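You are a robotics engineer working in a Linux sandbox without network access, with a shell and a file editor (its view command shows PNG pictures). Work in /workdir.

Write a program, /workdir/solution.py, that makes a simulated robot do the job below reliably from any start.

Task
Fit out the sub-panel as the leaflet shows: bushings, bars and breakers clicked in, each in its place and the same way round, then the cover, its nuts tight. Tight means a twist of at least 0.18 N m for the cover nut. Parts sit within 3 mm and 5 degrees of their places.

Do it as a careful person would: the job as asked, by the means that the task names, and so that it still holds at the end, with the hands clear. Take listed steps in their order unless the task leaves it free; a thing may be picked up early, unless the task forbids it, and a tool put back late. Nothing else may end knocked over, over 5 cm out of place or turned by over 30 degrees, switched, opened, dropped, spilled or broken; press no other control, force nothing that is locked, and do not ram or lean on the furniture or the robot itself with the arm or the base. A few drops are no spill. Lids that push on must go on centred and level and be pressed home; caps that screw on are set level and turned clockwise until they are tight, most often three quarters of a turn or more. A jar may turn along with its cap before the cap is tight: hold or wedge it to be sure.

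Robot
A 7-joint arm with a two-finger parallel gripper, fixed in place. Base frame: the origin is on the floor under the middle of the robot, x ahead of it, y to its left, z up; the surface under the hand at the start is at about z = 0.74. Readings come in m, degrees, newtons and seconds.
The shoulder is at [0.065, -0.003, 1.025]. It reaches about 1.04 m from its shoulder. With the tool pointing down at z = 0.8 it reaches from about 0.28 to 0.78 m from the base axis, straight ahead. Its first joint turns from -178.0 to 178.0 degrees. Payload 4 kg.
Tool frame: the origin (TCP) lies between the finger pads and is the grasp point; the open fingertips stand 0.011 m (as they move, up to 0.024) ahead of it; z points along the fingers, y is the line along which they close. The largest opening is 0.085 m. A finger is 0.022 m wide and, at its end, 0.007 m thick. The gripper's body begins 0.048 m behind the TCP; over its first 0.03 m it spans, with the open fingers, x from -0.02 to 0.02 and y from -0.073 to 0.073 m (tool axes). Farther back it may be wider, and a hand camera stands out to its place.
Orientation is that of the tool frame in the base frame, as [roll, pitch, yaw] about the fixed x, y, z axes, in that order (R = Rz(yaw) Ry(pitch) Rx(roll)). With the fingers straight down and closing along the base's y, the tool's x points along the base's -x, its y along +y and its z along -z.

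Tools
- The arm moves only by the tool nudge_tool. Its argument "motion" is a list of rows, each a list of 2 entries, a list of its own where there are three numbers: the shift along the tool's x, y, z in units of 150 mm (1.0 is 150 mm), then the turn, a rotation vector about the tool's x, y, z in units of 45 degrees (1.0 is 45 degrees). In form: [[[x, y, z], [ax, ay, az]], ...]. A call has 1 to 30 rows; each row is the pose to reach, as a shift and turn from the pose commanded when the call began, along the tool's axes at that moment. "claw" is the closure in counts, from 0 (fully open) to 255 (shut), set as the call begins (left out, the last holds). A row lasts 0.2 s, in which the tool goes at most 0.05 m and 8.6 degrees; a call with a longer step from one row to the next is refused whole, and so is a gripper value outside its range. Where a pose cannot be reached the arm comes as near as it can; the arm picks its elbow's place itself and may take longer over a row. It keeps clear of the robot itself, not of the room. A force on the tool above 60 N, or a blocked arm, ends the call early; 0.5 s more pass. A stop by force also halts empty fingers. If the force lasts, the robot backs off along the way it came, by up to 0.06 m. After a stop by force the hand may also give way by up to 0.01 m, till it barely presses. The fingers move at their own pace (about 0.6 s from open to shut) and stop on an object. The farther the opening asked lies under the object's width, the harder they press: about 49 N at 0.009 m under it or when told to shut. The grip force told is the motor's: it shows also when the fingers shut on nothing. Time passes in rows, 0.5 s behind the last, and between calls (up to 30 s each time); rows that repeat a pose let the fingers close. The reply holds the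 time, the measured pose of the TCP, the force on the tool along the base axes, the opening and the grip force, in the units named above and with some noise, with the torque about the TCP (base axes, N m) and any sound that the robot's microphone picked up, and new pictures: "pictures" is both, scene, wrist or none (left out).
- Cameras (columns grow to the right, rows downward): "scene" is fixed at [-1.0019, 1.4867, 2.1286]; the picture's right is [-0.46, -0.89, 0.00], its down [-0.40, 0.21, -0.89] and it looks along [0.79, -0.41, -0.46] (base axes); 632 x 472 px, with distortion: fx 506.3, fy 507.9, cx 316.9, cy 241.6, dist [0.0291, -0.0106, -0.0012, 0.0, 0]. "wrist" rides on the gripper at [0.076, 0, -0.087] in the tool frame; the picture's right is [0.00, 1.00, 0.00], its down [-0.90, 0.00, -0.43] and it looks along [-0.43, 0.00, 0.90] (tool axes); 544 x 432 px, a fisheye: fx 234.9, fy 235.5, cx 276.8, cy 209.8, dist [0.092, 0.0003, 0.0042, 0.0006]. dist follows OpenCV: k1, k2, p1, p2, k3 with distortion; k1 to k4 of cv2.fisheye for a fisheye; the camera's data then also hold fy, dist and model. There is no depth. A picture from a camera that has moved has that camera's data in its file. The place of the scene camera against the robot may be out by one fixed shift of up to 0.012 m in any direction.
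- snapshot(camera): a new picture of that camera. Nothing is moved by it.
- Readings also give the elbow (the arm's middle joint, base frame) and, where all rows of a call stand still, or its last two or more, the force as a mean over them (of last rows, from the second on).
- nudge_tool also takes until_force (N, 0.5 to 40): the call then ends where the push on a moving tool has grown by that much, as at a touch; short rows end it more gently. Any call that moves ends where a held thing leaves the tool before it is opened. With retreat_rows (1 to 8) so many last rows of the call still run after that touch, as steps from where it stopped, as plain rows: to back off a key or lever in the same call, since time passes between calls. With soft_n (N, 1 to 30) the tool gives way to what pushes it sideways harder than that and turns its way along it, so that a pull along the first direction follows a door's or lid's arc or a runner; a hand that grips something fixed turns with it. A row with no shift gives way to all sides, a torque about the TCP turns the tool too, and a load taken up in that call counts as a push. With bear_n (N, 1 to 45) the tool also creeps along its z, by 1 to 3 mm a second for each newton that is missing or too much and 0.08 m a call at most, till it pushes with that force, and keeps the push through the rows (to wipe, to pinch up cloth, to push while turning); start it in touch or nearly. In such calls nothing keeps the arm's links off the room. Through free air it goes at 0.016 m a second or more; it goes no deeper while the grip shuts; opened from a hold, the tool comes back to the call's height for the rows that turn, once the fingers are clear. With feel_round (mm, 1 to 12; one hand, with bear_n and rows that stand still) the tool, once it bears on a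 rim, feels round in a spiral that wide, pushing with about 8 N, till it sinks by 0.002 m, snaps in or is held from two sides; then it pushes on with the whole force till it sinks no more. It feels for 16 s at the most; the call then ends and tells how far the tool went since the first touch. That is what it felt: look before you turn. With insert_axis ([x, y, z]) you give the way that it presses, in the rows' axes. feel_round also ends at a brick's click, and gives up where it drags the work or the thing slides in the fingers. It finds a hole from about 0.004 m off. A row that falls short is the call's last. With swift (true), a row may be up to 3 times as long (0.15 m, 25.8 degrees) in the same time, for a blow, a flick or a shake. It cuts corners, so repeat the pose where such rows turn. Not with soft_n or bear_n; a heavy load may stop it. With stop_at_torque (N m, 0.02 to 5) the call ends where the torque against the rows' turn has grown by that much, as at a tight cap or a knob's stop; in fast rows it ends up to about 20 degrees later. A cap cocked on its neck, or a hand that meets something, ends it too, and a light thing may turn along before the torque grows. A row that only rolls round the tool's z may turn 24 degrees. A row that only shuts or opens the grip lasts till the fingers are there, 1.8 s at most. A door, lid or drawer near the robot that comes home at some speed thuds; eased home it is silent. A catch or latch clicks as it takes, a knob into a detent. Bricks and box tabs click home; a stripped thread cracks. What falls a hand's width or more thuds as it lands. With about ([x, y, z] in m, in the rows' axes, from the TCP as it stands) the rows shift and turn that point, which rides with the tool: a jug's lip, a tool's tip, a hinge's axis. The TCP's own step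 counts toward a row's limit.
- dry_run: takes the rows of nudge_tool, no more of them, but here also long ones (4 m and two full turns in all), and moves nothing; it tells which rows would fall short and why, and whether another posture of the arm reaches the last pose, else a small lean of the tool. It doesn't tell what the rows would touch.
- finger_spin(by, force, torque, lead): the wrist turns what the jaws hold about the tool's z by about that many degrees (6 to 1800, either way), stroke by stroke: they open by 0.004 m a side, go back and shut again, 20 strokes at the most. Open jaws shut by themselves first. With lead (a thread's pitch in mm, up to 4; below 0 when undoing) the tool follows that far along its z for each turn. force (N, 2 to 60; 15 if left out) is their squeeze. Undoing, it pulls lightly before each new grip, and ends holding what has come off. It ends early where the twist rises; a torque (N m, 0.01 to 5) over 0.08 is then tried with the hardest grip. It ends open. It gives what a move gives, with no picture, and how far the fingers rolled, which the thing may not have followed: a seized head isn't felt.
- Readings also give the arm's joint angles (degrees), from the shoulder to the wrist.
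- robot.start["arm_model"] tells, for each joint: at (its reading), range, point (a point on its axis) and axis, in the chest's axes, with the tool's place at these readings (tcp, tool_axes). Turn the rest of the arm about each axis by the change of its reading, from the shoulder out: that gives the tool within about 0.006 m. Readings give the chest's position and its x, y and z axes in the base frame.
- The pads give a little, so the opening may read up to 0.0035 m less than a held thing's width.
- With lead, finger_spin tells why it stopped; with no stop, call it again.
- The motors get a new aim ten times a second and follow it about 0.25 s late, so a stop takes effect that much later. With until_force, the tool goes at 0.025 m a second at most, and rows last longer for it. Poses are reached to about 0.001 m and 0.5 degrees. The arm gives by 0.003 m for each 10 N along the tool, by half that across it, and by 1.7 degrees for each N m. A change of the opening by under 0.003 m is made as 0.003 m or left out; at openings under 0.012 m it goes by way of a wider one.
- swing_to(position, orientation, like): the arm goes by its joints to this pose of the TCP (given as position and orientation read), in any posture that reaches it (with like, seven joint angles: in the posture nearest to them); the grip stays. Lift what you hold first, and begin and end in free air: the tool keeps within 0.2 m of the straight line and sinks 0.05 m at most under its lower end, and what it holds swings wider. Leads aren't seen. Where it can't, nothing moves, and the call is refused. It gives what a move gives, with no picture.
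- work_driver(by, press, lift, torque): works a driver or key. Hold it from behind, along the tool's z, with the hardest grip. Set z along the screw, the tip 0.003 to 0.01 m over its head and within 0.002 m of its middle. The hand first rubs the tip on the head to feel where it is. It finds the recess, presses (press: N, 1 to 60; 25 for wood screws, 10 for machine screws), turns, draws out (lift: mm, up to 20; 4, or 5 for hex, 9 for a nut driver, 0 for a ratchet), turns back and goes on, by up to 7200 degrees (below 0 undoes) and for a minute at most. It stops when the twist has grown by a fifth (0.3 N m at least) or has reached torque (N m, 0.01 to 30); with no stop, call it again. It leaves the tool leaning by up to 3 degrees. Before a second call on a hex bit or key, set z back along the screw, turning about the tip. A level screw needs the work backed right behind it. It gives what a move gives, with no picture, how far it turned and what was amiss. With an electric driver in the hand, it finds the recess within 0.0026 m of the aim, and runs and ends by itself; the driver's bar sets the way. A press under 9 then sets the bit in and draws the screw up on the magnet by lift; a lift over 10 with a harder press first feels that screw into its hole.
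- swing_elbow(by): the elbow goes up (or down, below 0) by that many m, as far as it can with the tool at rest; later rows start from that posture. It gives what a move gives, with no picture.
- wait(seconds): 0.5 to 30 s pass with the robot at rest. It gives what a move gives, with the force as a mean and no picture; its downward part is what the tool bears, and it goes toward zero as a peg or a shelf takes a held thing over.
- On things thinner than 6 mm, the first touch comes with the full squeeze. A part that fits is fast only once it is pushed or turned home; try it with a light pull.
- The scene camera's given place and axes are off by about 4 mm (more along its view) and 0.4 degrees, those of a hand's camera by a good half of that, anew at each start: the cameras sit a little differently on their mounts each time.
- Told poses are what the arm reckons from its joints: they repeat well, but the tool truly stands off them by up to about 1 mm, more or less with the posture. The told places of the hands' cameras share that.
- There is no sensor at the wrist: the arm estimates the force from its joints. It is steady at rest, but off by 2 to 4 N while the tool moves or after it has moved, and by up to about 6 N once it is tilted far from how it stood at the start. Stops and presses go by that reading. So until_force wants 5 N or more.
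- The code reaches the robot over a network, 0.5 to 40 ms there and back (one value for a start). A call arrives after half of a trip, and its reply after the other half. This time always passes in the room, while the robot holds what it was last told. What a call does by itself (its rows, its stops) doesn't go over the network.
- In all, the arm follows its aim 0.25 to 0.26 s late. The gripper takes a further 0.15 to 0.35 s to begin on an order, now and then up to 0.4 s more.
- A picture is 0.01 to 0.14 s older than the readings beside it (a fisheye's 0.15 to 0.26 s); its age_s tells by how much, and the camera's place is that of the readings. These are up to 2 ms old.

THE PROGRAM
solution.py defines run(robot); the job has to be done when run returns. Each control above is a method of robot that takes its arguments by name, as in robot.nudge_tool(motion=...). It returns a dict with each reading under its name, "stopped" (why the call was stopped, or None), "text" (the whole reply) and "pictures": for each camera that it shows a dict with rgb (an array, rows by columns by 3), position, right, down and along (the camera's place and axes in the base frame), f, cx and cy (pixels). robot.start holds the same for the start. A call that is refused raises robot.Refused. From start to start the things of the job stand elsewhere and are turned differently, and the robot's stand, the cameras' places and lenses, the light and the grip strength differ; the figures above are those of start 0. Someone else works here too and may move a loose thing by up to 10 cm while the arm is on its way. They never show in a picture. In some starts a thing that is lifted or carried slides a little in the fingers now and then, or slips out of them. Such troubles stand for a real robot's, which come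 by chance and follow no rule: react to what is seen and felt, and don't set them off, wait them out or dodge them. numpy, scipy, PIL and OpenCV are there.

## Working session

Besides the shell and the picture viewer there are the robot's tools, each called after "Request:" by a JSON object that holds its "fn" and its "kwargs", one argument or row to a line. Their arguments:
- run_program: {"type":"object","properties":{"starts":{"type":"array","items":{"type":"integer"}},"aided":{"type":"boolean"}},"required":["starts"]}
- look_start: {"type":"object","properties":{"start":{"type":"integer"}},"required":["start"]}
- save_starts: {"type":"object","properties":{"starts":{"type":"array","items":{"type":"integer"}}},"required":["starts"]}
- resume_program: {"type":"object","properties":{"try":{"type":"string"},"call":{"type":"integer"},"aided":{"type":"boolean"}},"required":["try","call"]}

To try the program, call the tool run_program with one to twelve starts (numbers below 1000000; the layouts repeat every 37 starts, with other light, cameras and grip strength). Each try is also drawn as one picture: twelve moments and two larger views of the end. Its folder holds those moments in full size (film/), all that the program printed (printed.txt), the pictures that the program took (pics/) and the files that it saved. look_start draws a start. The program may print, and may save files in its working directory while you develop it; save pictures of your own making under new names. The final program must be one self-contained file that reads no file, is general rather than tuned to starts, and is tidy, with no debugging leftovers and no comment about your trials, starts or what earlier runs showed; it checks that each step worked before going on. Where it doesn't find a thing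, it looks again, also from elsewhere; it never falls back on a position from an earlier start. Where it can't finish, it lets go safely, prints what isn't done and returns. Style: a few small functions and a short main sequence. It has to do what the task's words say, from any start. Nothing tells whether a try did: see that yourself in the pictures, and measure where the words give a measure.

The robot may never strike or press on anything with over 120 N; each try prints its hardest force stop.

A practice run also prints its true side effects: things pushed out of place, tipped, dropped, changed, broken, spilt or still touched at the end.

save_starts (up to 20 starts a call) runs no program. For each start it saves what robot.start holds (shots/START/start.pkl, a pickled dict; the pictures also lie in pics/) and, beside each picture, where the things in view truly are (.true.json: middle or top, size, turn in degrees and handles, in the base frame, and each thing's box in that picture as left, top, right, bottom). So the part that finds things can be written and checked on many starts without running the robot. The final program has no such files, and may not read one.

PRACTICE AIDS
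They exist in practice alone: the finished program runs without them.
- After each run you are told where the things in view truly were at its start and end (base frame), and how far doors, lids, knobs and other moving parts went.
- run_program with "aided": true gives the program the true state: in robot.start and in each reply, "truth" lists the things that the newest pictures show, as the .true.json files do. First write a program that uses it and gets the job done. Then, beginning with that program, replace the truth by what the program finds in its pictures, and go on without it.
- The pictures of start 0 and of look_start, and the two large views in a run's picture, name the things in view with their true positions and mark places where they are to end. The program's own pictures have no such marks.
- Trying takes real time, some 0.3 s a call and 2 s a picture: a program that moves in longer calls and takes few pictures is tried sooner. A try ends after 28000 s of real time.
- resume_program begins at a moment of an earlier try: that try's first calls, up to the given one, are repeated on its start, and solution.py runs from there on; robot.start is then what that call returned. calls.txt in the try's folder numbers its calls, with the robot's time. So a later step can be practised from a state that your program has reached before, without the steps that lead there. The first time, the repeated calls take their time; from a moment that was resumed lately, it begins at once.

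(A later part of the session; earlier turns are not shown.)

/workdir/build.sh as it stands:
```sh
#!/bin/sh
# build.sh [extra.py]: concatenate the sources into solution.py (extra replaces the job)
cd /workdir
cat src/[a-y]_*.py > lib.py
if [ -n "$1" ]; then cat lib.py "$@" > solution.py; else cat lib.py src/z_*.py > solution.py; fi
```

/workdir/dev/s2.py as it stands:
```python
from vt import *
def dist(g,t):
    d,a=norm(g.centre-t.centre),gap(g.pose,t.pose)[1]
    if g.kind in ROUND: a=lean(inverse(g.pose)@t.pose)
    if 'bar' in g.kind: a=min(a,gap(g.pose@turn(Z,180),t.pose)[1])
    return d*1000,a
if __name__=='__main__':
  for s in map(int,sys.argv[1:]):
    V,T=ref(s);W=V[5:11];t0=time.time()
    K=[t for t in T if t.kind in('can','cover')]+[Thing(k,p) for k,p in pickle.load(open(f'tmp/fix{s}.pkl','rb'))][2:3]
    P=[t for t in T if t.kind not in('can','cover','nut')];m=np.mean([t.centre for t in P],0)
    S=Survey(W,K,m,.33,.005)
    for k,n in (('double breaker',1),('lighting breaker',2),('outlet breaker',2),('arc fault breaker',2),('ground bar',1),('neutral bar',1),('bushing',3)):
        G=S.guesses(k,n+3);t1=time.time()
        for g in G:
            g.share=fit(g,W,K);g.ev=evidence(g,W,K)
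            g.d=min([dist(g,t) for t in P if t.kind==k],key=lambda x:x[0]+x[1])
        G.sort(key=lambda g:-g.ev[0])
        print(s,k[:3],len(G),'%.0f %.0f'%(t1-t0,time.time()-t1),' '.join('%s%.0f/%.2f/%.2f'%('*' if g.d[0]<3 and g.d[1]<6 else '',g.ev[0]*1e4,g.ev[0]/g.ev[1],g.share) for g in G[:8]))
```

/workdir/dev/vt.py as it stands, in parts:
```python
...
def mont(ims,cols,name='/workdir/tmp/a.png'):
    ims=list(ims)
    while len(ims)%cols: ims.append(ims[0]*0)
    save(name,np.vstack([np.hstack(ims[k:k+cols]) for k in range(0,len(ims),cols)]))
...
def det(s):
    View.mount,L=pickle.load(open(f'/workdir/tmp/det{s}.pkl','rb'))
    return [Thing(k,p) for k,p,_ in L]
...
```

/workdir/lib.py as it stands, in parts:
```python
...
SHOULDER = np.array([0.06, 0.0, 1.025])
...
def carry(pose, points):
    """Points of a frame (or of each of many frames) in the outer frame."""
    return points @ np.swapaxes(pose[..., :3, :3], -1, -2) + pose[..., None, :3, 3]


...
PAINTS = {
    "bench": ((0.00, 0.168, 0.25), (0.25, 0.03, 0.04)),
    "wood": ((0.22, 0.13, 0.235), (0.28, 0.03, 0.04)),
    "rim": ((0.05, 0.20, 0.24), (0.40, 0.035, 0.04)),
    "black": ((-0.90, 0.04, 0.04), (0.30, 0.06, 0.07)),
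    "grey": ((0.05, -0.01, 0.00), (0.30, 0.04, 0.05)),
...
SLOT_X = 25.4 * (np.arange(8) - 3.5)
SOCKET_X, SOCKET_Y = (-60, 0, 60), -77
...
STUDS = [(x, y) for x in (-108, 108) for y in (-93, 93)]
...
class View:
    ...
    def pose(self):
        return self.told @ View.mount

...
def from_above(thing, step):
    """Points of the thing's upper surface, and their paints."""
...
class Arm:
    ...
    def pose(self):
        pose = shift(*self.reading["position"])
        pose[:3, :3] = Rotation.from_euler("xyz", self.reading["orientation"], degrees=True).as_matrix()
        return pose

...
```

```bash
cd /workdir && cat src/e_arm.py && cat dev/vt.py && cat dev/exlib.py && ls dev tmp | head -150
```

```text
# ---------------------------------------------------------------- arm and hand

UPPER_ARM, FOREARM, HAND = 0.4208, 0.3143, 0.3095
FULL_REACH = 0.722
OPEN = 0.085
DOWN = turn(Y, 180)
CAMERA = shift(0.076, 0, -0.087) @ turn(Y, -25.5) @ turn(Z, 90)


def wrist_of(tools):
    return tools[..., :3, 3] - HAND * tools[..., :3, 2] - SHOULDER


def joints_for(tools):
    """Joint angles for many tool poses, with the elbow up."""
    wrist = wrist_of(tools)
    span = norm(wrist)
    elbow = np.arccos(np.clip((span ** 2 - UPPER_ARM ** 2 - FOREARM ** 2) / (2 * UPPER_ARM * FOREARM), -1, 1))
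    swing = np.arctan2(wrist[:, 1], wrist[:, 0])
    lift = np.arccos(wrist[:, 2] / span) - np.arctan2(FOREARM * np.sin(elbow), UPPER_ARM + FOREARM * np.cos(elbow))
    hand = Rotation.from_euler("ZY", np.c_[swing, lift + elbow]).inv().as_matrix() @ tools[:, :3, :3] * (-1, -1, 1)
    return np.degrees(np.c_[swing, lift, 0 * lift, elbow, -np.arctan2(hand[:, 1, 2], hand[:, 0, 2]),
                            np.arccos(np.clip(hand[:, 2, 2], -1, 1)), -np.arctan2(hand[:, 2, 1], -hand[:, 2, 0])])


def tool_for(joints):
    swing, lift, _, elbow, roll, bend, spin = joints
    return (shift(*SHOULDER) @ turn(Z, swing) @ turn(Y, lift) @ shift(z=UPPER_ARM) @ turn(Y, elbow) @ shift(z=FOREARM)
            @ turn(Z, -roll) @ turn(Y, bend) @ shift(z=HAND) @ turn(Z, 180 - spin))


def reachable(tools):
    swing, _, _, elbow, roll, bend, spin = joints_for(tools).T
    return ((norm(wrist_of(tools)) < FULL_REACH) & (abs(swing) < 150) & (elbow < 138) & (abs(roll) < 110)
            & (bend > 14) & (bend < 112) & (abs(spin) < 158))


def tip_depth(opening):
    """How far the fingertips stand ahead of the tool's origin."""
    return np.sqrt(0.0575 ** 2 - (opening / 2 - 0.0057) ** 2) - 0.0332


def hand_blocks(opening):
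    """The corners of convex blocks that enclose pads, fingers, palm, camera and wrist, in the tool frame."""
    half, tip = opening / 2, tip_depth(opening)
    rings = [(0.011, half, half + 0.0075, tip), (0.011, half, half + 0.009, tip - 0.018),
             (0.0135, half, half + 0.016, tip - 0.0375), (0.0195, half, half + 0.031, tip - 0.045),
             (0.0195, 0.005, 0.062 + half * 0.3, -0.068), (0.0195, 0.005, 0.062 + half * 0.3, -0.095)]
    rings = [lattice((-x, x), (inner, outer), [z]) for x, inner, outer, z in rings]
    blocks = [np.vstack(pair) * (1, side, 1) for pair in itertools.pairwise(rings) for side in (-1, 1)]
    return blocks + [lattice((-0.032, 0.032), (-0.042, 0.042), (-0.063, -0.14)),
                     lattice((0.03, 0.095), (-0.025, 0.025), (-0.08, -0.13)),
                     lattice((-0.045, 0.045), (-0.045, 0.045), (-0.125, -0.36))]


def between(start, end, step=0.045, angle=8.0):
    """Poses on the straight way from one pose to another, without the first."""
    distance, degrees = gap(start, end)
    shares = spread(0, 1, 1 / max(distance / step, degrees / angle, 1))[1:]
    rotation = rotation_of(inverse(start) @ end)
    return [shift(*(s * (end - start)[:3, 3])) @ start @ turn(rotation, s) for s in shares]


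def by_joints(start, end):
    """Poses on the way that the joints take from one pose to another."""
    first, last = joints_for(np.array([start, end]))
    for count in itertools.count(1):
        poses = [tool_for(first + (last - first) * k / count) for k in range(count + 1)]
        if all(d < 0.045 and a < 8 for d, a in itertools.starmap(gap, itertools.pairwise(poses))):
            return poses[1:]


class Arm:
    """The robot with its last reading and an estimate of the pose that it was last told to take."""

    def __init__(self, robot):
        self.robot, self.reading = robot, robot.start
        self.aim, self.trust = self.pose, 0

    @property
    def pose(self):
        pose = shift(*self.reading["position"])
        pose[:3, :3] = Rotation.from_euler("xyz", self.reading["orientation"], degrees=True).as_matrix()
        return pose

    @property
    def opening(self):
        return self.reading["width"]

    def send(self, poses, **options):
        steps = inverse(self.aim) @ np.array(poses)
        rows = np.stack([steps[:, :3, 3] / 0.15, rotation_of(steps) / 45], 1)
        self.reading = self.robot.nudge_tool(motion=rows.tolist(), **options)
        if self.reading["stopped"] or "bear_n" in options or gap(self.pose, poses[-1])[0] > 0.0025:
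            self.aim, self.trust = self.pose, 0
        elif abs(rows).max() > 1e-6:
            miss = inverse(poses[-1]) @ self.pose
            self.trust = min(self.trust + 1, 5)
            self.aim = poses[-1] @ twist(np.r_[miss[:3, 3], rotation_of(miss)] / self.trust)

    def stay(self, rows=1, **options):
        self.send([self.aim] * rows, **options)

    def follow(self, poses, **options):
        """Go through poses in free air."""
        for first in range(0, len(poses), 28):
            stretch = poses[first:first + 28]
            self.send(between(self.aim, stretch[0]) + stretch[1:], **options)
            distance, degrees = gap(self.pose, stretch[-1])
            if self.reading["stopped"] or distance > 0.006 or degrees > 3:
                raise Trouble(f"the arm fell short ({self.reading['stopped']})")

    def move(self, pose, step=0.045, **options):
        self.follow(between(self.aim, pose, step), **options)

    def swing(self, pose):
        """Go to a pose with the elbow up."""
        self.reading = self.robot.swing_to(
            position=pose[:3, 3].tolist(), like=joints_for(pose[None])[0].tolist(),
            orientation=Rotation.from_matrix(pose[:3, :3]).as_euler("xyz", degrees=True).tolist())
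        self.aim, self.trust = self.pose, 1

    def grip(self, opening):
        self.stay(claw=int(np.clip(255 * (1 - opening / OPEN), 0, 255)))
import sys,json,glob,time,pickle
sys.path.insert(0,'/workdir');sys.path.insert(0,'/workdir/dev')
from lib import *
import lib
def blind_for(d,opening=0.085):
    T=shift(*d['position']);T[:3,:3]=np.transpose([d['right'],d['down'],d['along']])
    C=shift(0.076,0,-0.087);C[:3,:3]=np.transpose([[0,1,0],unit(np.array([-0.903,0,-0.4295])),unit(np.array([-0.4295,0,0.903]))])
    tool=T@inverse(C)
    if hasattr(lib,'hand_blocks'): return [carry(tool,b) for b in hand_blocks(opening)[:-2]]
    B=[]
    for s in (-1,1):
        B+=[lattice((-.012,.012),(s*.041,s*.052),(-.03,.013)),lattice((-.018,.018),(s*.04,s*.076),(-.07,-.024)),lattice((-.02,.02),(s*.01,s*.05),(-.08,-.035))]
    B+=[lattice((-.038,.038),(-.04,.04),(-.09,-.063))]
    return [carry(tool,b) for b in B]
def load(path,opening=0.085):
    path=path[:-4] if path.endswith('.png') else path
    d=json.load(open(path+'.json'));d['rgb']=cv2.imread(path+'.png')[:,:,::-1].copy()
    v=View(d,blind_for(d,opening));v.name=path.split('/')[-1][:3];return v
def views_of(folder): return [load(f) for f in sorted(glob.glob(folder+'/pics/*wrist.png'))]
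def save(n,rgb): cv2.imwrite(n,np.ascontiguousarray(rgb[:,:,::-1]))
def overlay(things,view,others=(),size=400,focus=None,half=None,draw=True):
    focus=things[0] if focus is None else focus
    c=view.project(focus.centre[None])[0];half=half or min(280,1.15*view.focal[0]*focus.shape.radius/norm(focus.centre-view.eye)+4)
    s=size/(2*half);M=np.array([[s,0,size/2-s*c[0]],[0,s,size/2-s*c[1]]])
    im=cv2.warpAffine(view.rgb,M,(size,size),flags=cv2.INTER_CUBIC)
    for t in things if draw else []:
        p,uv,n,pa=visible_edges(t,view,[o for o in list(things)+list(others) if o is not t])
        for q in uv*s+M[:,2]: cv2.circle(im,(int(q[0]*16),int(q[1]*16)),12,(255,0,255),-1,cv2.LINE_AA,4)
    cv2.putText(im,getattr(view,'name',''),(2,12),0,.4,(255,255,0),1)
    return im
def mont(ims,cols,name='/workdir/tmp/a.png'):
    ims=list(ims)
    while len(ims)%cols: ims.append(ims[0]*0)
    save(name,np.vstack([np.hstack(ims[k:k+cols]) for k in range(0,len(ims),cols)]))
def near(V,t,k):
    L=[v for v in V if v.shows(v.project(carry(t.pose,t.shape.corners))).mean()>(.9 if t.shape.radius<.1 else .45)]
    return sorted(L,key=lambda v:norm(v.eye-t.centre))[:k]
def show(p): 
    return '%s yaw %.2f lean %.2f'%((p[:3,3]*1000).round(2),np.degrees(np.arctan2(p[1,0],p[0,0])),lean(p))
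KIND={'sub-panel can':'can','panel cover':'cover','cable bushing':'bushing','cover nut':'nut'}
def guesses(t):
    k=KIND.get(t['name'],t['name'])
    if k not in SHAPES: return []
    c=np.array([0,0,t['size'][2]/2]);out=[]
    if t['tilt']<3: R=[turn(Z,t['yaw'])]
    elif k in('bushing','nut'): R=[turn(Z,a)@turn(Y,t['tilt']) for a in range(0,360,15)]
    elif k=='cover': R=[turn(Z,t['yaw'])]
    elif 'bar' in k: R=[turn(Z,t['yaw'])@turn(X,s*t['tilt']) for s in(-1,1)]
    else: R=[turn(Z,t['yaw']+a)@turn(Y,s*t['tilt']) for s in(-1,1) for a in (0,90,180,270)]
    return [Thing(k,shift(*t['centre'])@r@shift(*-c)) for r in R]
def from_truth(L,V,n=6):
    T=[]
    for t in sorted(L,key=lambda t:t['tilt']):
        G=guesses(t)
        if not G: continue
        W=near(V,G[0],n)
        sc=[fit(g,W[:3],T,reaches=(3,),slack=(.001,)*3+(3,)*3) for g in G] if len(G)>1 else [0]
        g=G[int(np.argmax(sc))];g.truth=t;T.append(g)
    for g in T:
        g.share=fit(g,near(V,g,n),[o for o in T if o is not g],reaches=(3,2),slack=(.002,)*3+(3,)*3)
    return T
def ortho(v,pose,c,half,n=300):
    g=np.mgrid[:n,:n];s=2*half/n
    P=np.stack([c[0]-half+g[1]*s,c[1]+half-g[0]*s,np.full((n,n),c[2])],-1)/1000
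    uv=v.project(carry(pose,P.reshape(-1,3))).reshape(n,n,2)
    im=cv2.remap(v.rgb,uv.astype(np.float32),None,cv2.INTER_CUBIC);return im,v.shows(uv).mean()
def ring(im,c,half,x,y,r):
    s=len(im)/(2*half);cv2.circle(im,(int((x-c[0]+half)*s*16),int((c[1]+half-y)*s*16)),int(r*s*16),(255,0,255),1,cv2.LINE_AA,4)
def ref(s):
    View.mount,L=pickle.load(open(f'/workdir/tmp/ref{s}.pkl','rb'))
    return views_of(f'/workdir/data/{s}'),[Thing(k,p) for k,p,_ in L]
def det(s):
    View.mount,L=pickle.load(open(f'/workdir/tmp/det{s}.pkl','rb'))
    return [Thing(k,p) for k,p,_ in L]
def drawn(v,K,which=None):
    im=v.rgb.copy()
    for t in K if which is None else which:
        if t.kind not in FURNITURE+['can','cover'] or which is not None:
            for q in visible_edges(t,v,[o for o in K if o is not t])[1]: cv2.circle(im,(int(q[0]*16),int(q[1]*16)),6,(255,0,255),-1,cv2.LINE_AA,4)
            cv2.putText(im,t.kind[:2],v.project(t.centre).astype(int),0,.45,(0,255,255),1)
    return im

import pickle
def say(a,tag):
    r=a.reading;print(tag,'t',r['t'],'p',np.round(np.array(r['position'])*1000,1),'F',r.get('mean force',r['force']),'M',r['torque'],'w',r['width'],r['grasp_force'],'|',(r['stopped'] or '')[:40],'|',{k:v for k,v in r.items() if 'stopped' not in k and k not in('mean force','t','position','orientation','force','torque','width','grasp_force','stopped','text','pictures','joint angles','elbow',"joints allow a turn about the tool's z of",'chest position','chest axes','truth')})
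def up(T,z):
    T=T.copy();T[2,3]=max(T[2,3],z);return T
def hop(a,T,z=0.93,**kw):
    A=up(a.pose,z);B=up(T,z);a.follow(between(a.pose,A)+by_joints(A,B)+between(B,T),**kw)
def pic(a): a.stay(pictures='wrist')
def best(*Ts): return min(Ts,key=lambda T:abs(joints_for(T[None])[0,6]))
def flat(P): return shift(*P[:3,3])@turn(Z,np.degrees(np.arctan2(P[1,0],P[0,0])))
def tail(a): print('     >>',[l for l in a.reading['text'].split('\n') if not l.startswith(('t:','position','orientation','force','torque','width','grasp_f','joint','elbow','chest','mean f'))])
def err(a,T): return '%s %s'%(((a.pose-T)[:3,3]*1000).round(1),rotation_of(a.pose@inverse(T)).round(1))
def lift(a,h):
    T=shift(z=h)@a.pose;a.send(between(a.aim,T));print('   lift',err(a,T))
dev:
alltruth.py
b1.py
b2.py
b3.py
ba.py
base.py
cam.py
col.py
dims.py
ex1.py
ex2.py
ex3.py
ex4.py
ex5.py
ex6.py
exlib.py
mont.py
par.sh
ref.py
s1.py
s2.py
s3.py
s4.py
sweep.py
t1.py
t2.py
t3.py
t4.py
t5.py
t6.py
t7.py
t8.py
truth.py
u1.py
u2.py
u3.py
u4.py
u5.py
u6.py
u7.py
u8.py
v1.py
v2.py
v3.py
v4.py
v5.py
vt.py

tmp:
a.png
b.png
can6.npy
col.pkl
det0.pkl
det1.pkl
det10.pkl
det11.pkl
det12.pkl
det13.pkl
det14.pkl
det15.pkl
det16.pkl
det17.pkl
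det18.pkl
det19.pkl
det2.pkl
det20.pkl
det21.pkl
det22.pkl
det23.pkl
det24.pkl
det3.pkl
det4.pkl
det5.pkl
det6.pkl
det7.pkl
det8.pkl
det9.pkl
fix0.pkl
fix1.pkl
fix10.pkl
fix11.pkl
fix12.pkl
fix13.pkl
fix14.pkl
fix15.pkl
fix16.pkl
fix17.pkl
fix18.pkl
fix19.pkl
fix2.pkl
fix20.pkl
fix21.pkl
fix22.pkl
fix23.pkl
fix24.pkl
fix3.pkl
fix4.pkl
fix5.pkl
fix6.pkl
fix7.pkl
fix8.pkl
fix9.pkl
fur0.pkl
fur1.pkl
fur11.pkl
fur12.pkl
fur13.pkl
fur14.pkl
fur16.pkl
fur17.pkl
fur18.pkl
fur2.pkl
fur20.pkl
fur21.pkl
fur22.pkl
fur24.pkl
fur4.pkl
fur5.pkl
fur7.pkl
fur8.pkl
fur9.pkl
m_s0.png
m_s1.png
m_w0.png
m_w1.png
mount6.npy
mount6b.npy
o
o1
o2
ref0.pkl
ref1.pkl
ref10.pkl
ref11.pkl
ref12.pkl
ref13.pkl
ref14.pkl
ref15.pkl
ref16.pkl
ref17.pkl
ref18.pkl
ref19.pkl
ref2.pkl
ref20.pkl
ref21.pkl
ref22.pkl
ref23.pkl
ref24.pkl
```

```bash
cd /workdir && cat dev/s3.py dev/par.sh && cat dev/ex6.py && cat dev/ex4.py && cat dev/sweep.py && ls runs && ls start0/pics
```

```text
from s2 import *
PARTS=['double breaker']+['lighting breaker','outlet breaker','arc fault breaker']*2+['ground bar','neutral bar']+['bushing']*3
for s in map(int,sys.argv[1:]):
    V,T=ref(s);t0=time.time();K=[];mid=np.array([.4,.25])
    for ks in (['can'],['cover'],['leaflet'],): K+=discover(ks,V[1:5],K,mid,.75)
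    t1=time.time();P=[t for t in T if t.kind not in('can','cover','nut')];m=np.mean([t.centre for t in P],0)
    rounds=[]
    for grp in (PARTS[:7],PARTS[7:]):
        F=discover(grp,V[5:11],K,m,.33);K+=F
    t2=time.time();K+=discover(['parts board'],V[1:11],K,m,.33);K+=discover(['cover board'],V[1:5],K,K[1].centre,.4);K+=discover(['nut']*4,V[16:19],K,[t for t in K if t.kind=='cover'][0].centre,.35)
    out=[]
    for t in T:
        d=min([dist(g,t) for g in K if g.kind==t.kind] or [(999,999)],key=lambda x:x[0]+x[1])
        if d[0]>3.2 or d[1]>(15 if t.shape.radius<.05 else 4): out.append('%s(%.1f %.0f ln%.0f)'%(t.kind,*d,lean(t.pose)))
    b=['%s %.0f'%(t.kind[0],np.degrees(np.arctan2(t.pose[1,0],t.pose[0,0]))) for t in K if t.kind in FURNITURE]
    print(s,len(K),rounds,'%.0f %.0f %.0f'%(t1-t0,t2-t1,time.time()-t2),b,out,flush=True)
    pickle.dump((View.mount,[(t.kind,t.pose,0) for t in K]),open(f'tmp/det{s}.pkl','wb'))
#!/bin/sh
# par.sh script starts...: run on two cores
export OMP_NUM_THREADS=1 OPENBLAS_NUM_THREADS=1
s=$1; shift; A=""; B=""; k=0
for x in "$@"; do if [ $((k%2)) = 0 ]; then A="$A $x"; else B="$B $x"; fi; k=$((k+1)); done
python3 $s $A > tmp/o1 2>&1 & python3 $s $B > tmp/o2 2>&1; wait; sort -n -s tmp/o1 tmp/o2
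NUTS=[(.4134,.3518),(.407,.3986),(.428,.2822),(.3958,.4573)]
def run(robot):
    a=Arm(robot);can=np.load('/workdir/tmp/can6.npy');View.mount=np.load('/workdir/tmp/mount6b.npy')
    a.move(up(a.pose,1.05));a.swing(shift(.45,.15,1.0)@turn(Z,180)@DOWN)
    def look():
        pic(a);return View(a.reading['pictures']['wrist'],[carry(a.pose,b) for b in hand_blocks(a.opening)[:-2]])
    def take(name,P,G,w,goal):
        Gs=[G,G@turn(Z,180)] if lean(G)>170 else [G];G=min(Gs,key=lambda g:abs(joints_for(np.array([P@g,goal@g]))[:,6]).max())
        a.grip(w+.014)
        hop(a,shift(z=.03)@P@G)
        t=Thing(name,P);print(fit(t,[look()],reaches=(12,6,3,2),slack=(.005,.005,1e-5,1e-3,1e-3,2)),(t.pose-P)[:3,3]*1000);P=t.pose
        a.move(P@G,.015);print(name,err(a,P@G))
        held=inverse(P)@a.pose;held[:3,3]-=held[:3,1]*(held[:3,1]@(held-G)[:3,3])
        a.grip(0);a.move(shift(z=.04)@a.aim);say(a,'lifted')
        return held
    def hover(T):
        hop(a,T)
        for k in range(8):
            if norm((a.pose-T)[:2,3])<.0003: break
            a.move(T@shift(z=.0005*(k%2)))
        print('hover',k,err(a,T))
    goal=can@shift(z=.07)
    held=take('cover',shift(.5567,.4663,.758)@turn(Z,32.4),shift(0,-.045,.0035+.0243)@DOWN,.008,goal)
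    hover(shift(z=.02)@goal@held)
    a.stay(12,bear_n=6);say(a,'down');print('   err',err(a,goal@held));tail(a)
    a.stay(6,bear_n=1);a.grip(.02);lift(a,.12)
    t=Thing('cover',goal);print(fit(t,[look()],slack=(.005,.005,1e-5,1e-3,1e-3,2)),(t.pose-goal)[:3,3]*1000)
    def spin(**kw):
        a.reading=robot.finger_spin(**kw);a.aim=a.pose;a.trust=0;say(a,'spin');print('   err',err(a,goal@held))
    for i,(xy,stud) in enumerate(zip(NUTS,STUDS)):
        goal=t.pose@shift(stud[0]/1000,stud[1]/1000,.002)@turn(Z,80)
        held=take('nut',shift(*xy,.746)@turn(Z,10),shift(z=.004+.0239)@DOWN if i<3 else shift(z=.0065)@turn(Y,-25)@shift(z=.0239)@DOWN,.025,goal)
        if i==3: pass
        hop(a,shift((0,.0012,-.002,0)[i],0,.016)@goal@held)
        axis=held[:3,:3].T@-Z
        a.stay(10,bear_n=7,insert_axis=axis.tolist());say(a,'down');print('   err',err(a,goal@held))
        if (a.pose-goal@held)[2,3]>.0078:
            a.stay(4,bear_n=10,feel_round=3,insert_axis=axis.tolist());say(a,'feel');print('   err',err(a,goal@held))
        centre=(a.pose@inverse(held));centre[:3,:3]=goal[:3,:3];centre[2,3]=goal[2,3]
        a.stay(5,bear_n=3,insert_axis=axis.tolist())
        half=(112,112,0,40)[i]
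        T=a.aim;c=shift(*centre[:3,3])
        a.send([c@turn(Z,-8*j)@inverse(c)@T for j in range(1,(half or 80)//8+1)],bear_n=5,insert_axis=axis.tolist());print('  first',err(a,goal@held))
        a.grip(.034);lift(a,.002)
        if i==2:
            a.move(centre@shift(z=.002)@held)
            for k in range(3):
                spin(by=1800,torque=.35,lead=1)
                if a.reading['stopped']: break
            tail(a);a.grip(0)
        for k in range(30 if i!=2 else 0):
            a.move(centre@shift(z=(k<3)*.002)@turn(Z,half)@held) if half<50 else a.send(between(a.aim,centre@shift(z=(k<3)*.002)@turn(Z,0)@held)+between(centre@shift(z=(k<3)*.002)@held,centre@shift(z=(k<3)*.002)@turn(Z,half)@held))
            a.grip(0)
            a.send([centre@shift(z=(k<3)*.002-j*8/360000)@turn(Z,half-8*j)@held for j in range(1,half//4+1)],stop_at_torque=.3);r=a.reading
            print('  turn',k,(a.pose-centre@held)[:3,3].round(4)*1000,r['force'],r['torque'][2],r['width'],(r['stopped'] or '')[:70],r.get('heard',''))
            if r['stopped']: break
            a.grip(.034)
        a.stay(3);say(a,'still');T=a.aim
        for j in (1,2,3,4,6,8,12,16,24,32)[:(10 if i==0 else 5)]:
            a.move(c@turn(Z,-j)@inverse(c)@T,stop_at_torque=2);a.stay(3);r=a.reading;print('    more',j,r['torque'][2],rotation_of(a.pose@inverse(T))[2].round(1),r['width'],r.get('heard',''))
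        pic(a);a.grip(.04);lift(a,.08);pic(a)
        a.swing(shift(.45,.15,1.0)@turn(Z,180)@DOWN)
def joints(T):
    w=T[:3,3]-0.3095*T[:3,2]-[.06,0,1.025];d=np.linalg.norm(w)
    if d>0.72: return None
    j1=np.degrees(np.arctan2(w[1],w[0]));j4=np.degrees(np.arccos((d*d-.4208**2-.3143**2)/(2*.4208*.3143)))
    j2=np.degrees(np.arccos(w[2]/d)-np.arctan2(.3143*np.sin(np.radians(j4)),.4208+.3143*np.cos(np.radians(j4))))
    a,b,c=Rot.from_matrix((rz(j1)@ry(j2+j4)).T@T[:3,:3]@rz(180)).as_euler('ZYZ',degrees=True)
    q=np.array([j1,j2,0,j4,-a,b,-c])
    return q if abs(a)<100 and 15<b<112 and abs(c)<160 and j4<140 else None
def run(robot):
    a=Arm(robot);k=Kin(robot.start)
    def u(y): return np.array([np.cos(np.radians(y)),np.sin(np.radians(y)),0])
    Z=np.array([0,0,1.])
    def swing(T):
        q=joints(T)
        a.last=robot.swing_to(position=list(T[:3,3]),orientation=list(Rot.from_matrix(T[:3,:3]).as_euler('xyz',degrees=True)),like=list(q));a.cmd=T
    def aim(eye,P,roll):
        d=unit(P-eye);h=u(roll);h=unit(h-d*(h@d))
        return cam_pose(eye,eye+d+0.26*h,h)
    S=np.array([.06,0,0])
    truth={}
    def note(r):
        for t in r.get('truth',[]): truth[(t['name'],tuple(t['centre']))]=t
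    note(robot.start)
    for i,az in enumerate((85,50,15,-20)):
        T=aim(S+u(az)*.56+Z*1.22,S+u(az)*.68+Z*.74,az+180)
        if i==0:
            A=a.cmd.copy();A[2,3]=1.12;a.go(A);swing(T)
        travel(a,k,T,0.9,pictures='wrist');note(a.last)
    L=list(truth.values())
    can=np.array([t for t in L if t['name']=='sub-panel can'][0]['centre'])
    cover=np.array([t for t in L if t['name']=='panel cover'][0]['centre'])
    parts=np.array([t['centre'] for t in L if 'cover' not in t['name'] and 'can' not in t['name']])
    def look(P,h,side,lean,roll):
        az=np.degrees(np.arctan2(P[1],P[0]-.06))
        for back in np.arange(0,.3,.02):
            eye=P+Z*h+u(az+side)*lean-u(az)*back
            T=aim(eye,P,az+roll)
            if joints(T) is not None and np.hypot(*(eye-S)[:2])<(0.8 if az<np.degrees(np.arctan2(can[1],can[0]-.06))-20 else .72):
                travel(a,k,T,0.9,pictures='wrist');note(a.last);return
        print('no view',P)
    m=(parts.min(0)+parts.max(0))/2;az=np.degrees(np.arctan2(m[1],m[0]-.06))
    for off,side,roll in ((-.08,-135,90),(.1,-60,120),(.1,60,180),(0,0,180),(-.08,135,-100),(-.08,180,-70)):
        look(m+u(az)*off,.27,side,.12 if side else 0,roll)
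    for side,lean,roll in ((90,.05,-60),(180,.08,-110),(0,.03,180),(-90,.06,110),(-135,.08,50)): look(can,.24,side,lean,roll)
    for side,lean,roll in ((-120,.1,110),(0,0,180),(150,.12,-110)): look(cover*.6+.4*(cover-unit((cover-S)*[1,1,0])*.2),.28,side,lean,roll)
    yaw=[t['yaw'] for t in L if 'breaker' in t['name'] and t['tilt']==0 and t['yaw'] in (-45,-90)][0]+90
    look(can+u(yaw)*.2+u(yaw-90)*.1+Z*.02,.17,180,.13,50)
    json.dump(list(truth.values()),open('truth.json','w'))
from cam import *
import pickle
from scipy.spatial.transform import Rotation as Rot
def valid(uv):
    u,v=uv[...,0],uv[...,1]
    return (np.hypot(u-277,v-210)<262)&(v>2)&((v<235)|((v<345)&(abs(u-277)<75+(v-235)*0.1)))
def ortho(V,o,ex,ey,w,h):
    g=np.mgrid[:h,:w];P=o+g[1][...,None]*ex+g[0][...,None]*ey;out=[]
    for v in V:
        uv=v.project(P).astype(np.float32);im=cv2.remap(v.rgb,uv[...,0],uv[...,1],cv2.INTER_CUBIC).astype(np.float32)
        im[~valid(uv)]=np.nan;out.append(im)
    return np.array(out)
def grid(im,x0,y0,s,step=10):
    im=im.copy();h,w=im.shape[:2]
    for k in range(-300,301,step):
        u=int(round((k/1000-x0)/s));v=int(round((y0-k/1000)/s))
        if 0<=u<w: cv2.line(im,(u,0),(u,8),(255,255,0),1);cv2.putText(im,str(k),(u-10,20),0,.35,(255,255,0),1)
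        if 0<=v<h: cv2.line(im,(0,v),(8,v),(255,255,0),1);cv2.putText(im,str(k),(10,v+4),0,.35,(255,255,0),1)
    return im
def crop(v,P,half,n=240,up=(0,0,1)):
    a=np.array(P)-v.p;a/=np.linalg.norm(a);r=np.cross(a,up);r/=np.linalg.norm(r);d=np.cross(a,r);s=2*half/n
    return v.warp(np.array(P)-r*half-d*half,r*s,d*s,n,n),(np.array(P)-r*half-d*half,r*s,d*s)
def near(D,P,k):
    L=[(np.linalg.norm(v.p-P),n) for n,v in D.items() if valid(v.project(np.array(P)+np.array([[0,0,0],[.015,0,0],[-.015,0,0],[0,.015,0],[0,-.015,0]]))).all()]
    return [n for _,n in sorted(L)[:k]]
002_start1
004_start1
005_start1
006_start1
007_start0
007_start11
007_start14
007_start5
008_start1
008_start10
008_start12
008_start2
008_start3
008_start4
008_start6
008_start7
008_start8
008_start9
009_start13
009_start15
009_start16
009_start17
009_start18
009_start19
009_start20
009_start21
009_start22
009_start23
009_start24
010_start1
011_start1
012_start1
013_start1
014_start1
015_start1
000_scene.json
000_scene.png
000_wrist.json
000_wrist.png
```

View /workdir/start0/pics/000_scene.png

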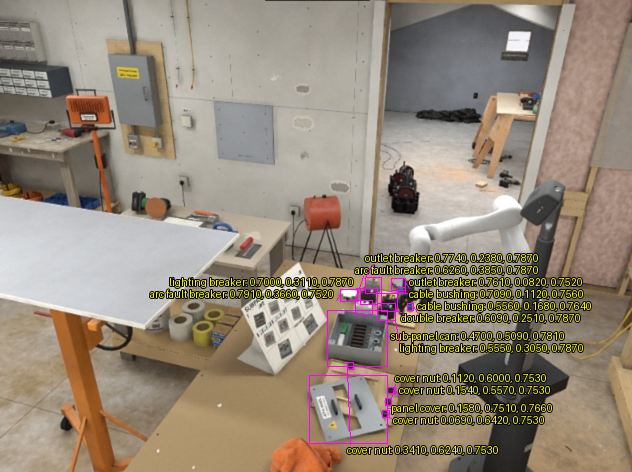

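```bash
cd /workdir && ./build.sh dev/exlib.py && cat > dev/map.py <<'EOF'
from vt import *
COL={'bench':(150,120,80),'wood':(200,170,120),'rim':(170,140,90),'black':(20,20,20),'grey':(150,150,150),'shaded':(110,110,110),'white':(250,250,250),'pale':(215,215,215),'brass':(200,170,50),'copper':(190,100,60),'yellow':(250,220,0),'dark':(40,40,40),'blue':(30,70,220),'green':(20,160,60),'red':(220,30,30)}
C=np.array([COL[k] for k in PAINTS],np.uint8)
def topmap(K,step=.002,x=(-.2,1.1),y=(-.5,1.1)):
    h=np.full((int((x[1]-x[0])/step),int((y[1]-y[0])/step)),0.);im=np.zeros((*h.shape,3),np.uint8)+C[0]
    for t in K:
        p,pa=from_above(t,step/1.5);i=((x[1]-p[:,0])/step).astype(int);j=((y[1]-p[:,1])/step).astype(int)
        ok=(i>=0)&(j>=0)&(i<h.shape[0])&(j<h.shape[1]);i,j,p,pa=i[ok],j[ok],p[ok],pa[ok]
        ok=p[:,2]>h[i,j];h[i[ok],j[ok]]=p[ok,2];im[i[ok],j[ok]]=C[pa[ok]]
    px=lambda p:(int((y[1]-p[1])/step),int((x[1]-p[0])/step))
    for r in (.3,.45,.6,.78,.9): cv2.circle(im,px((.06,0)),int(r/step),(0,255,255),1)
    return im,px
if __name__=='__main__':
    ims=[]
    for s in map(int,sys.argv[1:]):
        im,_=topmap(det(s),.003);cv2.putText(im,str(s),(5,20),0,.7,(255,255,255),2);ims.append(im)
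    mont(ims,3)
EOF
python3 dev/map.py 0 1 2 3 4 5
```

```text
(no output)
```

View /workdir/tmp/a.png

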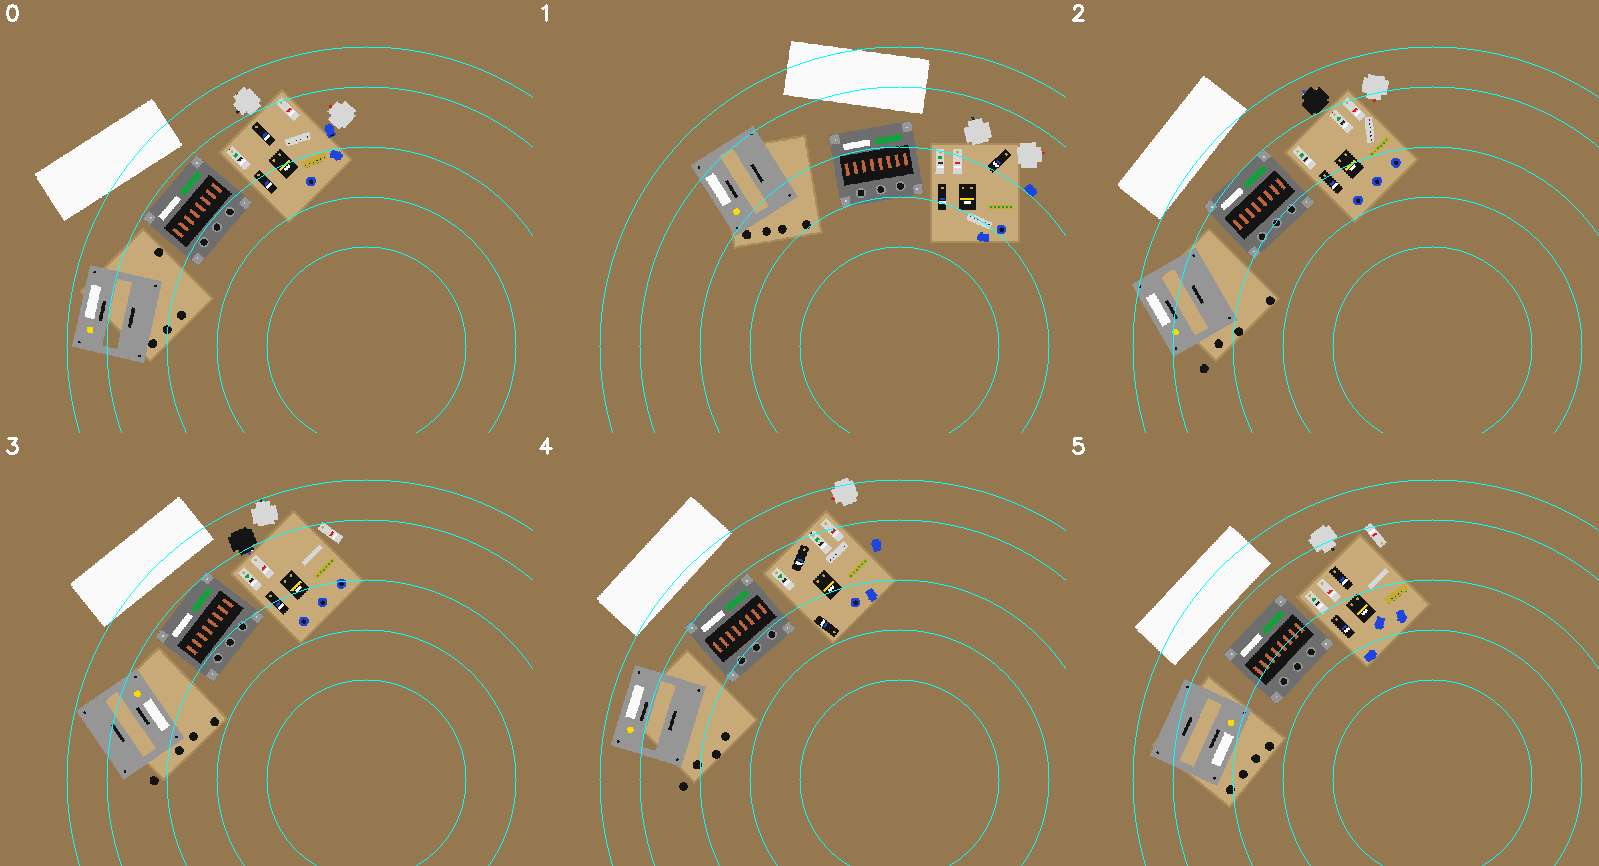

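```bash
cd /workdir && cut -c1-230 runs/015_start1/printed.txt | head -120; cat > dev/r1.py <<'EOF'
from vt import *
for s in range(25):
    K=det(s);can=K[0];cov=K[1]
    r=lambda p:np.hypot(*(carry(can.pose,np.array([[*p,0]])/1000)[0]-SHOULDER)[:2])
    az=np.degrees(np.arctan2(can.pose[1,3],can.pose[0,3]-.06));yaw=np.degrees(np.arctan2(can.pose[1,0],can.pose[0,0]))
    print(s,'az %.0f rel %.0f can %.3f'%(az,(yaw-az+90+180)%360-180,r((0,0))),'brk %.3f'%max(r((x,0)) for x in SLOT_X),'bush %.3f'%max(r((x,-77)) for x in SOCKET_X),'bar %.3f'%max(r((x,68)) for x in (-48,48)),'studs',np.round(sorted(r(p) for p in STUDS),3),'cover %.3f'%np.hypot(*(cov.centre-SHOULDER)[:2]))
EOF
python3 dev/r1.py
```

```text
0.6115032495051503 [ 0.326943   -0.52048216  0.00219983]
cover [-0.4  0.5 -0.9] [-0.2  0.3 -0.2]
lifted t 19.8 p [579.8 427.3 823.1] F [-1.0, 0.2, -6.5] M [-0.24, -0.26, 0.12] w 0.0101 40.9 |  | {}
hover 1 [-0.3  0.  -0.4] [ 0.1 -0.3 -0.4]
down t 28.0 p [563.1  62.  837.4] F [-0.43, 0.07, -1.68] M [-0.16, 0.3, -0.18] w 0.0101 40.7 |  | {}
   err [-0.5  0.1  0.5] [ 0.1 -0.4 -0.3]
     >> []
   lift [-0.1 -0.1 -0.1] [ 0.  -0.1 -0. ]
0.6233529975751833 [ 0.08870891 -0.23253175  0.00035781]
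0.44355875648898435 [ 4.21479938e-01 -6.51858995e-01 -3.60112810e-05]
nut [-0.7 -0.2  0.7] [-0.1  0.3  0.1]
lifted t 42.0 p [413.5 350.7 814.9] F [-0.9, 0.0, 0.1] M [-0.06, -0.19, -0.23] w 0.0261 40.4 |  | {}
down t 47.1 p [497.1 160.1 846.5] F [0.46, -0.24, 4.31] M [-0.13, 0.07, -0.1] w 0.0257 41.1 |  | {}
   err [-0.2  0.   5.9] [-0.3  0.   0.2]
  first [-0.3 -0.5  5.6] [   0.2    0.7 -112.2]
   lift [ 0.4  0.9 -1. ] [-0.   0.   0.1]
  turn 0 [0.5 1.6 1.9] [-1.7, 1.4, 1.0] -0.05 0.0257  
  turn 1 [0.6 1.5 2. ] [-0.2, 1.2, 1.1] -0.17 0.0257  
  turn 2 [1.  2.6 2. ] [-4.1, 1.8, 2.1] -0.09 0.0257  
  turn 3 [ 1.2  2.6 -0.6] [-2.7, 3.2, 1.0] -0.02 0.0254  
  turn 4 [ 0.8  2.2 -0.4] [-3.8, 1.5, 1.4] -0.12 0.0261  
  turn 5 [ 1.3  3.  -0.5] [-2.9, 3.4, -0.5] -0.08 0.0254  
  turn 6 [-0.2 -3.  -0.1] [-1.9, -0.2, -0.1] -0.18 0.0261 stopped in row 4: the torque grew by the amount asked; the commanded p 
still t 157.1 p [496.9 157.  840.5] F [-1.48, 0.23, -0.13] M [-0.11, -0.15, -0.19] w 0.0261 40.8 |  | {}
    more 1 -0.08 -1.0 0.0261 
    more 2 -0.11 -2.0 0.0261 
    more 3 -0.1 -2.9 0.0261 
    more 4 -0.13 -3.9 0.0261 
    more 6 -0.07 -6.1 0.0261 
    more 8 0.04 -8.2 0.0261 
    more 12 -0.11 -12.0 0.0261 
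    more 16 -0.14 -15.9 0.0261 
    more 24 -0.12 -23.8 0.0261 
    more 32 -0.1 -32.0 0.0261 
   lift [0.5 0.  0.2] [ 0.  -0.1 -0.1]
0.4426104098968861 [-6.71557494e-01 -1.54632856e-01 -2.25518728e-05]
nut [ 0.4 -0.4 -0.9] [-0.3 -0.1 -0.1]
lifted t 190.0 p [406.2 397.7 813.7] F [0.8, 0.1, 0.3] M [-0.01, 0.08, -0.05] w 0.0261 40.6 |  | {}
down t 195.9 p [683.7 192.1 850.3] F [-1.42, -0.52, 5.55] M [-0.01, 0.06, 0.02] w 0.0261 41.1 |  | {}
   err [ 2.1  0.4 11.3] [ 0.1 -0.2  0.2]
feel t 201.2 p [680.6 193.3 845.3] F [-0.29, -0.78, 7.85] M [-0.01, -0.08, -0.01] w 0.0261 40.8 | stopped in row 4: it sank and bears agai | {'the tool went since the first touch': [-0.0031, 0.0012, -0.0052]}
   err [-1.   1.6  6.3] [-0.2 -0.3  0.1]
  first [-1.8  0.9  5.9] [  -0.5   -0.2 -111.9]
   lift [ 0.3  0.7 -1.7] [-0. -0.  0.]
  turn 0 [-0.3 -0.   0.9] [0.1, -0.5, 1.0] -0.09 0.025  
  turn 1 [-0.5  0.3  1.4] [0.0, -0.5, 0.7] -0.06 0.0261  
  turn 2 [-0.4 -0.1  2. ] [0.4, 0.4, 0.2] -0.06 0.0254  
  turn 3 [-0.7 -0.7 -0.6] [-1.1, -2.2, 1.4] 0.02 0.0261  
  turn 4 [-0.5 -0.2  0.1] [0.9, 0.4, 3.4] -0.01 0.0254  
  turn 5 [-0.6 -0.3 -0.3] [-0.1, 0.2, 1.3] 0.0 0.0257  
  turn 6 [-0.4 -0.1 -0.3] [0.2, 0.3, 1.2] 0.03 0.0257  
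  turn 7 [-0.4 -0.3 -0.5] [0.0, 0.4, 0.6] -0.16 0.0261  
  turn 8 [-0.3 -0.4  0.2] [-0.4, 0.0, 3.0] 0.03 0.0257  
  turn 9 [-0.1  0.8  0.2] [0.2, 0.2, 0.7] -0.21 0.0254 stopped in row 8: the torque grew by the amount asked; the commanded p 
still t 360.6 p [680.6 194.  839.2] F [0.04, -0.28, 1.1] M [0.12, 0.24, 0.07] w 0.0254 40.9 |  | {}
    more 1 0.07 -0.3 0.0254 
    more 2 0.0 -2.1 0.0254 
    more 3 0.28 -3.3 0.0254 
    more 4 0.02 -4.3 0.0254 
    more 6 0.21 -6.2 0.0254 
   lift [-0.8  0.3  0.6] [-0.2  0.1 -0.6]
0.45725544523095496 [-1.25966450e+00 -1.96160364e+00 -4.80793839e-05]
nut [ 0.9 -0.6 -1. ] [-0.2 -0.1 -0.2]
lifted t 383.1 p [427.1 279.4 813.5] F [0.6, 0.0, -0.1] M [0.05, 0.05, -0.11] w 0.0261 41.0 |  | {}
down t 388.9 p [534.3 -52.4 848.7] F [0.76, 0.83, 4.16] M [-0.05, 0.0, 0.12] w 0.0261 41.5 |  | {}
   err [-1.1  0.4  9.8] [-0.1 -0.2 -0.1]
feel t 396.4 p [534.9 -52.1 844.8] F [0.09, 0.04, 9.94] M [-0.05, 0.11, 0.03] w 0.0261 41.5 | stopped in row 4: it sank and bears agai | {'the tool went since the first touch': [0.0006, 0.0004, -0.0036]}
   err [-0.5  0.7  5.9] [0.  0.9 0. ]
  first [-1.  -0.4  5.9] [  0.6   0.7 -80.2]
   lift [ 0.1  0.  -1.9] [ 0. -0. -0.]
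spin t 469.2 p [534.5 -52.1 840.7] F [0.3, 0.56, 1.53] M [-0.11, -0.08, -0.15] w 0.0378 0.1 |  | {'fingers rolled': 930.0, 'strokes': 6}
   err [-0.9  0.7  1.8] [ -0.6   0.7 149.6]
spin t 541.8 p [534.4 -51.8 839.7] F [-0.73, -0.34, 2.38] M [0.04, -0.1, -0.04] w 0.0382 0.0 |  | {'fingers rolled': 900.0, 'strokes': 6}
   err [-1.   1.   0.8] [1.000e-01 1.200e+00 1.499e+02]
spin t 580.1 p [534.  -52.1 840.6] F [-0.56, -0.29, 0.33] M [0.04, -0.15, -0.07] w 0.0382 0.0 | the twist at the wrist rose to the torqu | {'fingers rolled': 244.0, 'strokes': 4}
   err [-1.4  0.7  1.7] [ -0.5  -0.4 -59.8]
     >> ['fingers rolled: 244.0', 'strokes: 4', 'stopped: the twist at the wrist rose to the torque asked for']
still t 582.4 p [534.  -52.1 840.6] F [-0.7, -0.4, 0.91] M [-0.09, 0.13, -0.07] w 0.0254 40.9 |  | {}
    more 1 0.21 -0.9 0.0254 
    more 2 0.15 -2.2 0.0254 
    more 3 0.0 -3.5 0.0254 
    more 4 0.27 -4.4 0.0254 
    more 6 0.21 -6.4 0.0254 
   lift [0.4 0.2 0.5] [ 0.  -0.1 -0.5]
0.3152081703263731 [-3.03061652e+00  4.15605252e-01 -6.79297013e-05]
nut [ 0.2 -0.4  0. ] [-0.3 -0.3 -0.2]
lifted t 609.2 p [383.1 456.2 814.5] F [2.3, 0.4, -0.3] M [-0.09, 0.24, -0.11] w 0.0261 40.9 |  | {}
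down t 623.4 p [708.9 -20.8 851.7] F [0.45, 1.0, 5.82] M [-0.21, 0.26, 0.08] w 0.0261 40.7 |  | {}
   err [ 0.9  0.4 11.5] [ 0.1 -0.4 -0. ]
feel t 628.2 p [705.6 -19.5 846.6] F [0.87, 0.44, 8.32] M [-0.14, 0.49, 0.0] w 0.0261 41.3 | stopped in row 4: it sank and bears agai | {'the tool went since the first touch': [-0.0034, 0.0015, -0.0053]}
   err [-2.4  1.7  6.4] [-0.3 -0.5 -0.4]
  first [-2.4 10.5 -1.3] [ -0.1  -0.8 -33.8]
   lift [ 1.4  0.4 -1.1] [-1.   0.4  0.5]
  turn 0 [2.3 7.  2.6] [1.5, 1.3, 1.1] -0.15 0.0254  
  turn 1 [2.5 6.6 2.1] [5.6, 1.2, 0.6] -0.13 0.0261  
  turn 2 [2.6 6.1 2.5] [2.4, 2.1, 2.5] -0.11 0.0257  
  turn 3 [ 2.5  6.  -0.5] [2.0, 0.8, 0.5] 0.05 0.0254 stopped in row 10: the torque grew by the amount asked; the commanded  
still t 664.7 p [708.3 -13.7 839.7] F [1.78, 0.42, 0.39] M [0.01, 0.11, 0.04] w 0.0254 40.7 |  | {'stops so far': '1, the hardest at 82 N'}
    more 1 0.04 0.1 0.0254 
    more 2 0.04 0.1 0.0254 
Traceback (most recent call last):
  File "solution.py", line 649, in run
    a.move(c@turn(Z,-j)@inverse(c)@T,stop_at_torque=2);a.stay(3);r=a.reading;print('    more',j,r['torque'][2],rotation_of(a.pose@inverse(T))[2].round(1),r['width'],r.get('heard',''))
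    ~~~~~~^^^^^^^^^^^^^^^^^^^^^^^^^^^^^^^^^^^^^^^^^^^^
  File "solution.py", line 564, in move
    self.follow(between(self.aim, pose, step), **options)
    ~~~~~~~~~~~^^^^^^^^^^^^^^^^^^^^^^^^^^^^^^^^^^^^^^^^^^
  File "solution.py", line 561, in follow
    raise Trouble(f"the arm fell short ({self.reading['stopped']})")
<run_path>.Trouble: the arm fell short (None)
0 az 51 rel -2 can 0.652 brk 0.660 bush 0.580 bar 0.723 studs [0.566 0.573 0.75  0.755] cover 0.756
1 az 7 rel 3 can 0.552 brk 0.563 bush 0.482 bar 0.624 studs [0.466 0.477 0.65  0.658] cover 0.681
2 az 51 rel -7 can 0.674 brk 0.691 bush 0.609 bar 0.748 studs [0.576 0.607 0.762 0.785] cover 0.756
3 az 46 rel 7 can 0.658 brk 0.674 bush 0.593 bar 0.732 studs [0.562 0.59  0.748 0.769] cover 0.728
4 az 47 rel -6 can 0.662 brk 0.677 bush 0.595 bar 0.736 studs [0.567 0.592 0.753 0.772] cover 0.749
5 az 50 rel -3 can 0.606 brk 0.617 bush 0.536 bar 0.678 studs [0.518 0.53  0.702 0.712] cover 0.710
6 az 11 rel -11 can 0.630 brk 0.653 bush 0.571 bar 0.707 studs [0.526 0.573 0.712 0.748] cover 0.784
7 az 13 rel -16 can 0.543 brk 0.574 bush 0.492 bar 0.622 studs [0.431 0.5   0.617 0.667] cover 0.715
8 az 13 rel -22 can 0.527 brk 0.566 bush 0.485 bar 0.608 studs [0.405 0.499 0.588 0.656] cover 0.721
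9 az 50 rel 83 can 0.612 brk 0.700 bush 0.668 bar 0.670 studs [0.5   0.526 0.716 0.734] cover 0.699
10 az 51 rel -13 can 0.601 brk 0.627 bush 0.545 bar 0.679 studs [0.494 0.55  0.679 0.721] cover 0.658
11 az 3 rel 179 can 0.569 brk 0.577 bush 0.649 bar 0.504 studs [0.486 0.489 0.669 0.672] cover 0.675
12 az 15 rel -15 can 0.574 brk 0.603 bush 0.521 bar 0.652 studs [0.463 0.527 0.648 0.696] cover 0.731
13 az 2 rel -2 can 0.551 brk 0.561 bush 0.480 bar 0.622 studs [0.466 0.475 0.649 0.656] cover 0.629
14 az 15 rel -13 can 0.674 brk 0.699 bush 0.617 bar 0.752 studs [0.565 0.621 0.751 0.793] cover 0.836
15 az 16 rel -15 can 0.565 brk 0.595 bush 0.513 bar 0.644 studs [0.454 0.52  0.64  0.688] cover 0.705
16 az 13 rel -16 can 0.569 brk 0.599 bush 0.517 bar 0.648 studs [0.456 0.525 0.642 0.692] cover 0.696
17 az 12 rel -12 can 0.562 brk 0.588 bush 0.506 bar 0.640 studs [0.456 0.511 0.642 0.682] cover 0.736
18 az 11 rel 88 can 0.584 brk 0.673 bush 0.646 bar 0.639 studs [0.481 0.49  0.695 0.702] cover 0.703
19 az 6 rel 1 can 0.656 brk 0.663 bush 0.583 bar 0.726 studs [0.572 0.575 0.756 0.758] cover 0.718
20 az 14 rel 91 can 0.496 brk 0.585 bush 0.563 bar 0.547 studs [0.397 0.402 0.61  0.613] cover 0.647
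21 az 15 rel 156 can 0.488 brk 0.531 bush 0.584 bar 0.452 studs [0.364 0.469 0.546 0.621] cover 0.701
22 az 13 rel -16 can 0.523 brk 0.554 bush 0.472 bar 0.602 studs [0.411 0.481 0.596 0.647] cover 0.687
23 az 50 rel -2 can 0.637 brk 0.647 bush 0.566 bar 0.708 studs [0.55  0.559 0.735 0.742] cover 0.811
24 az 2 rel 6 can 0.556 brk 0.571 bush 0.490 bar 0.629 studs [0.463 0.488 0.648 0.666] cover 0.671
```

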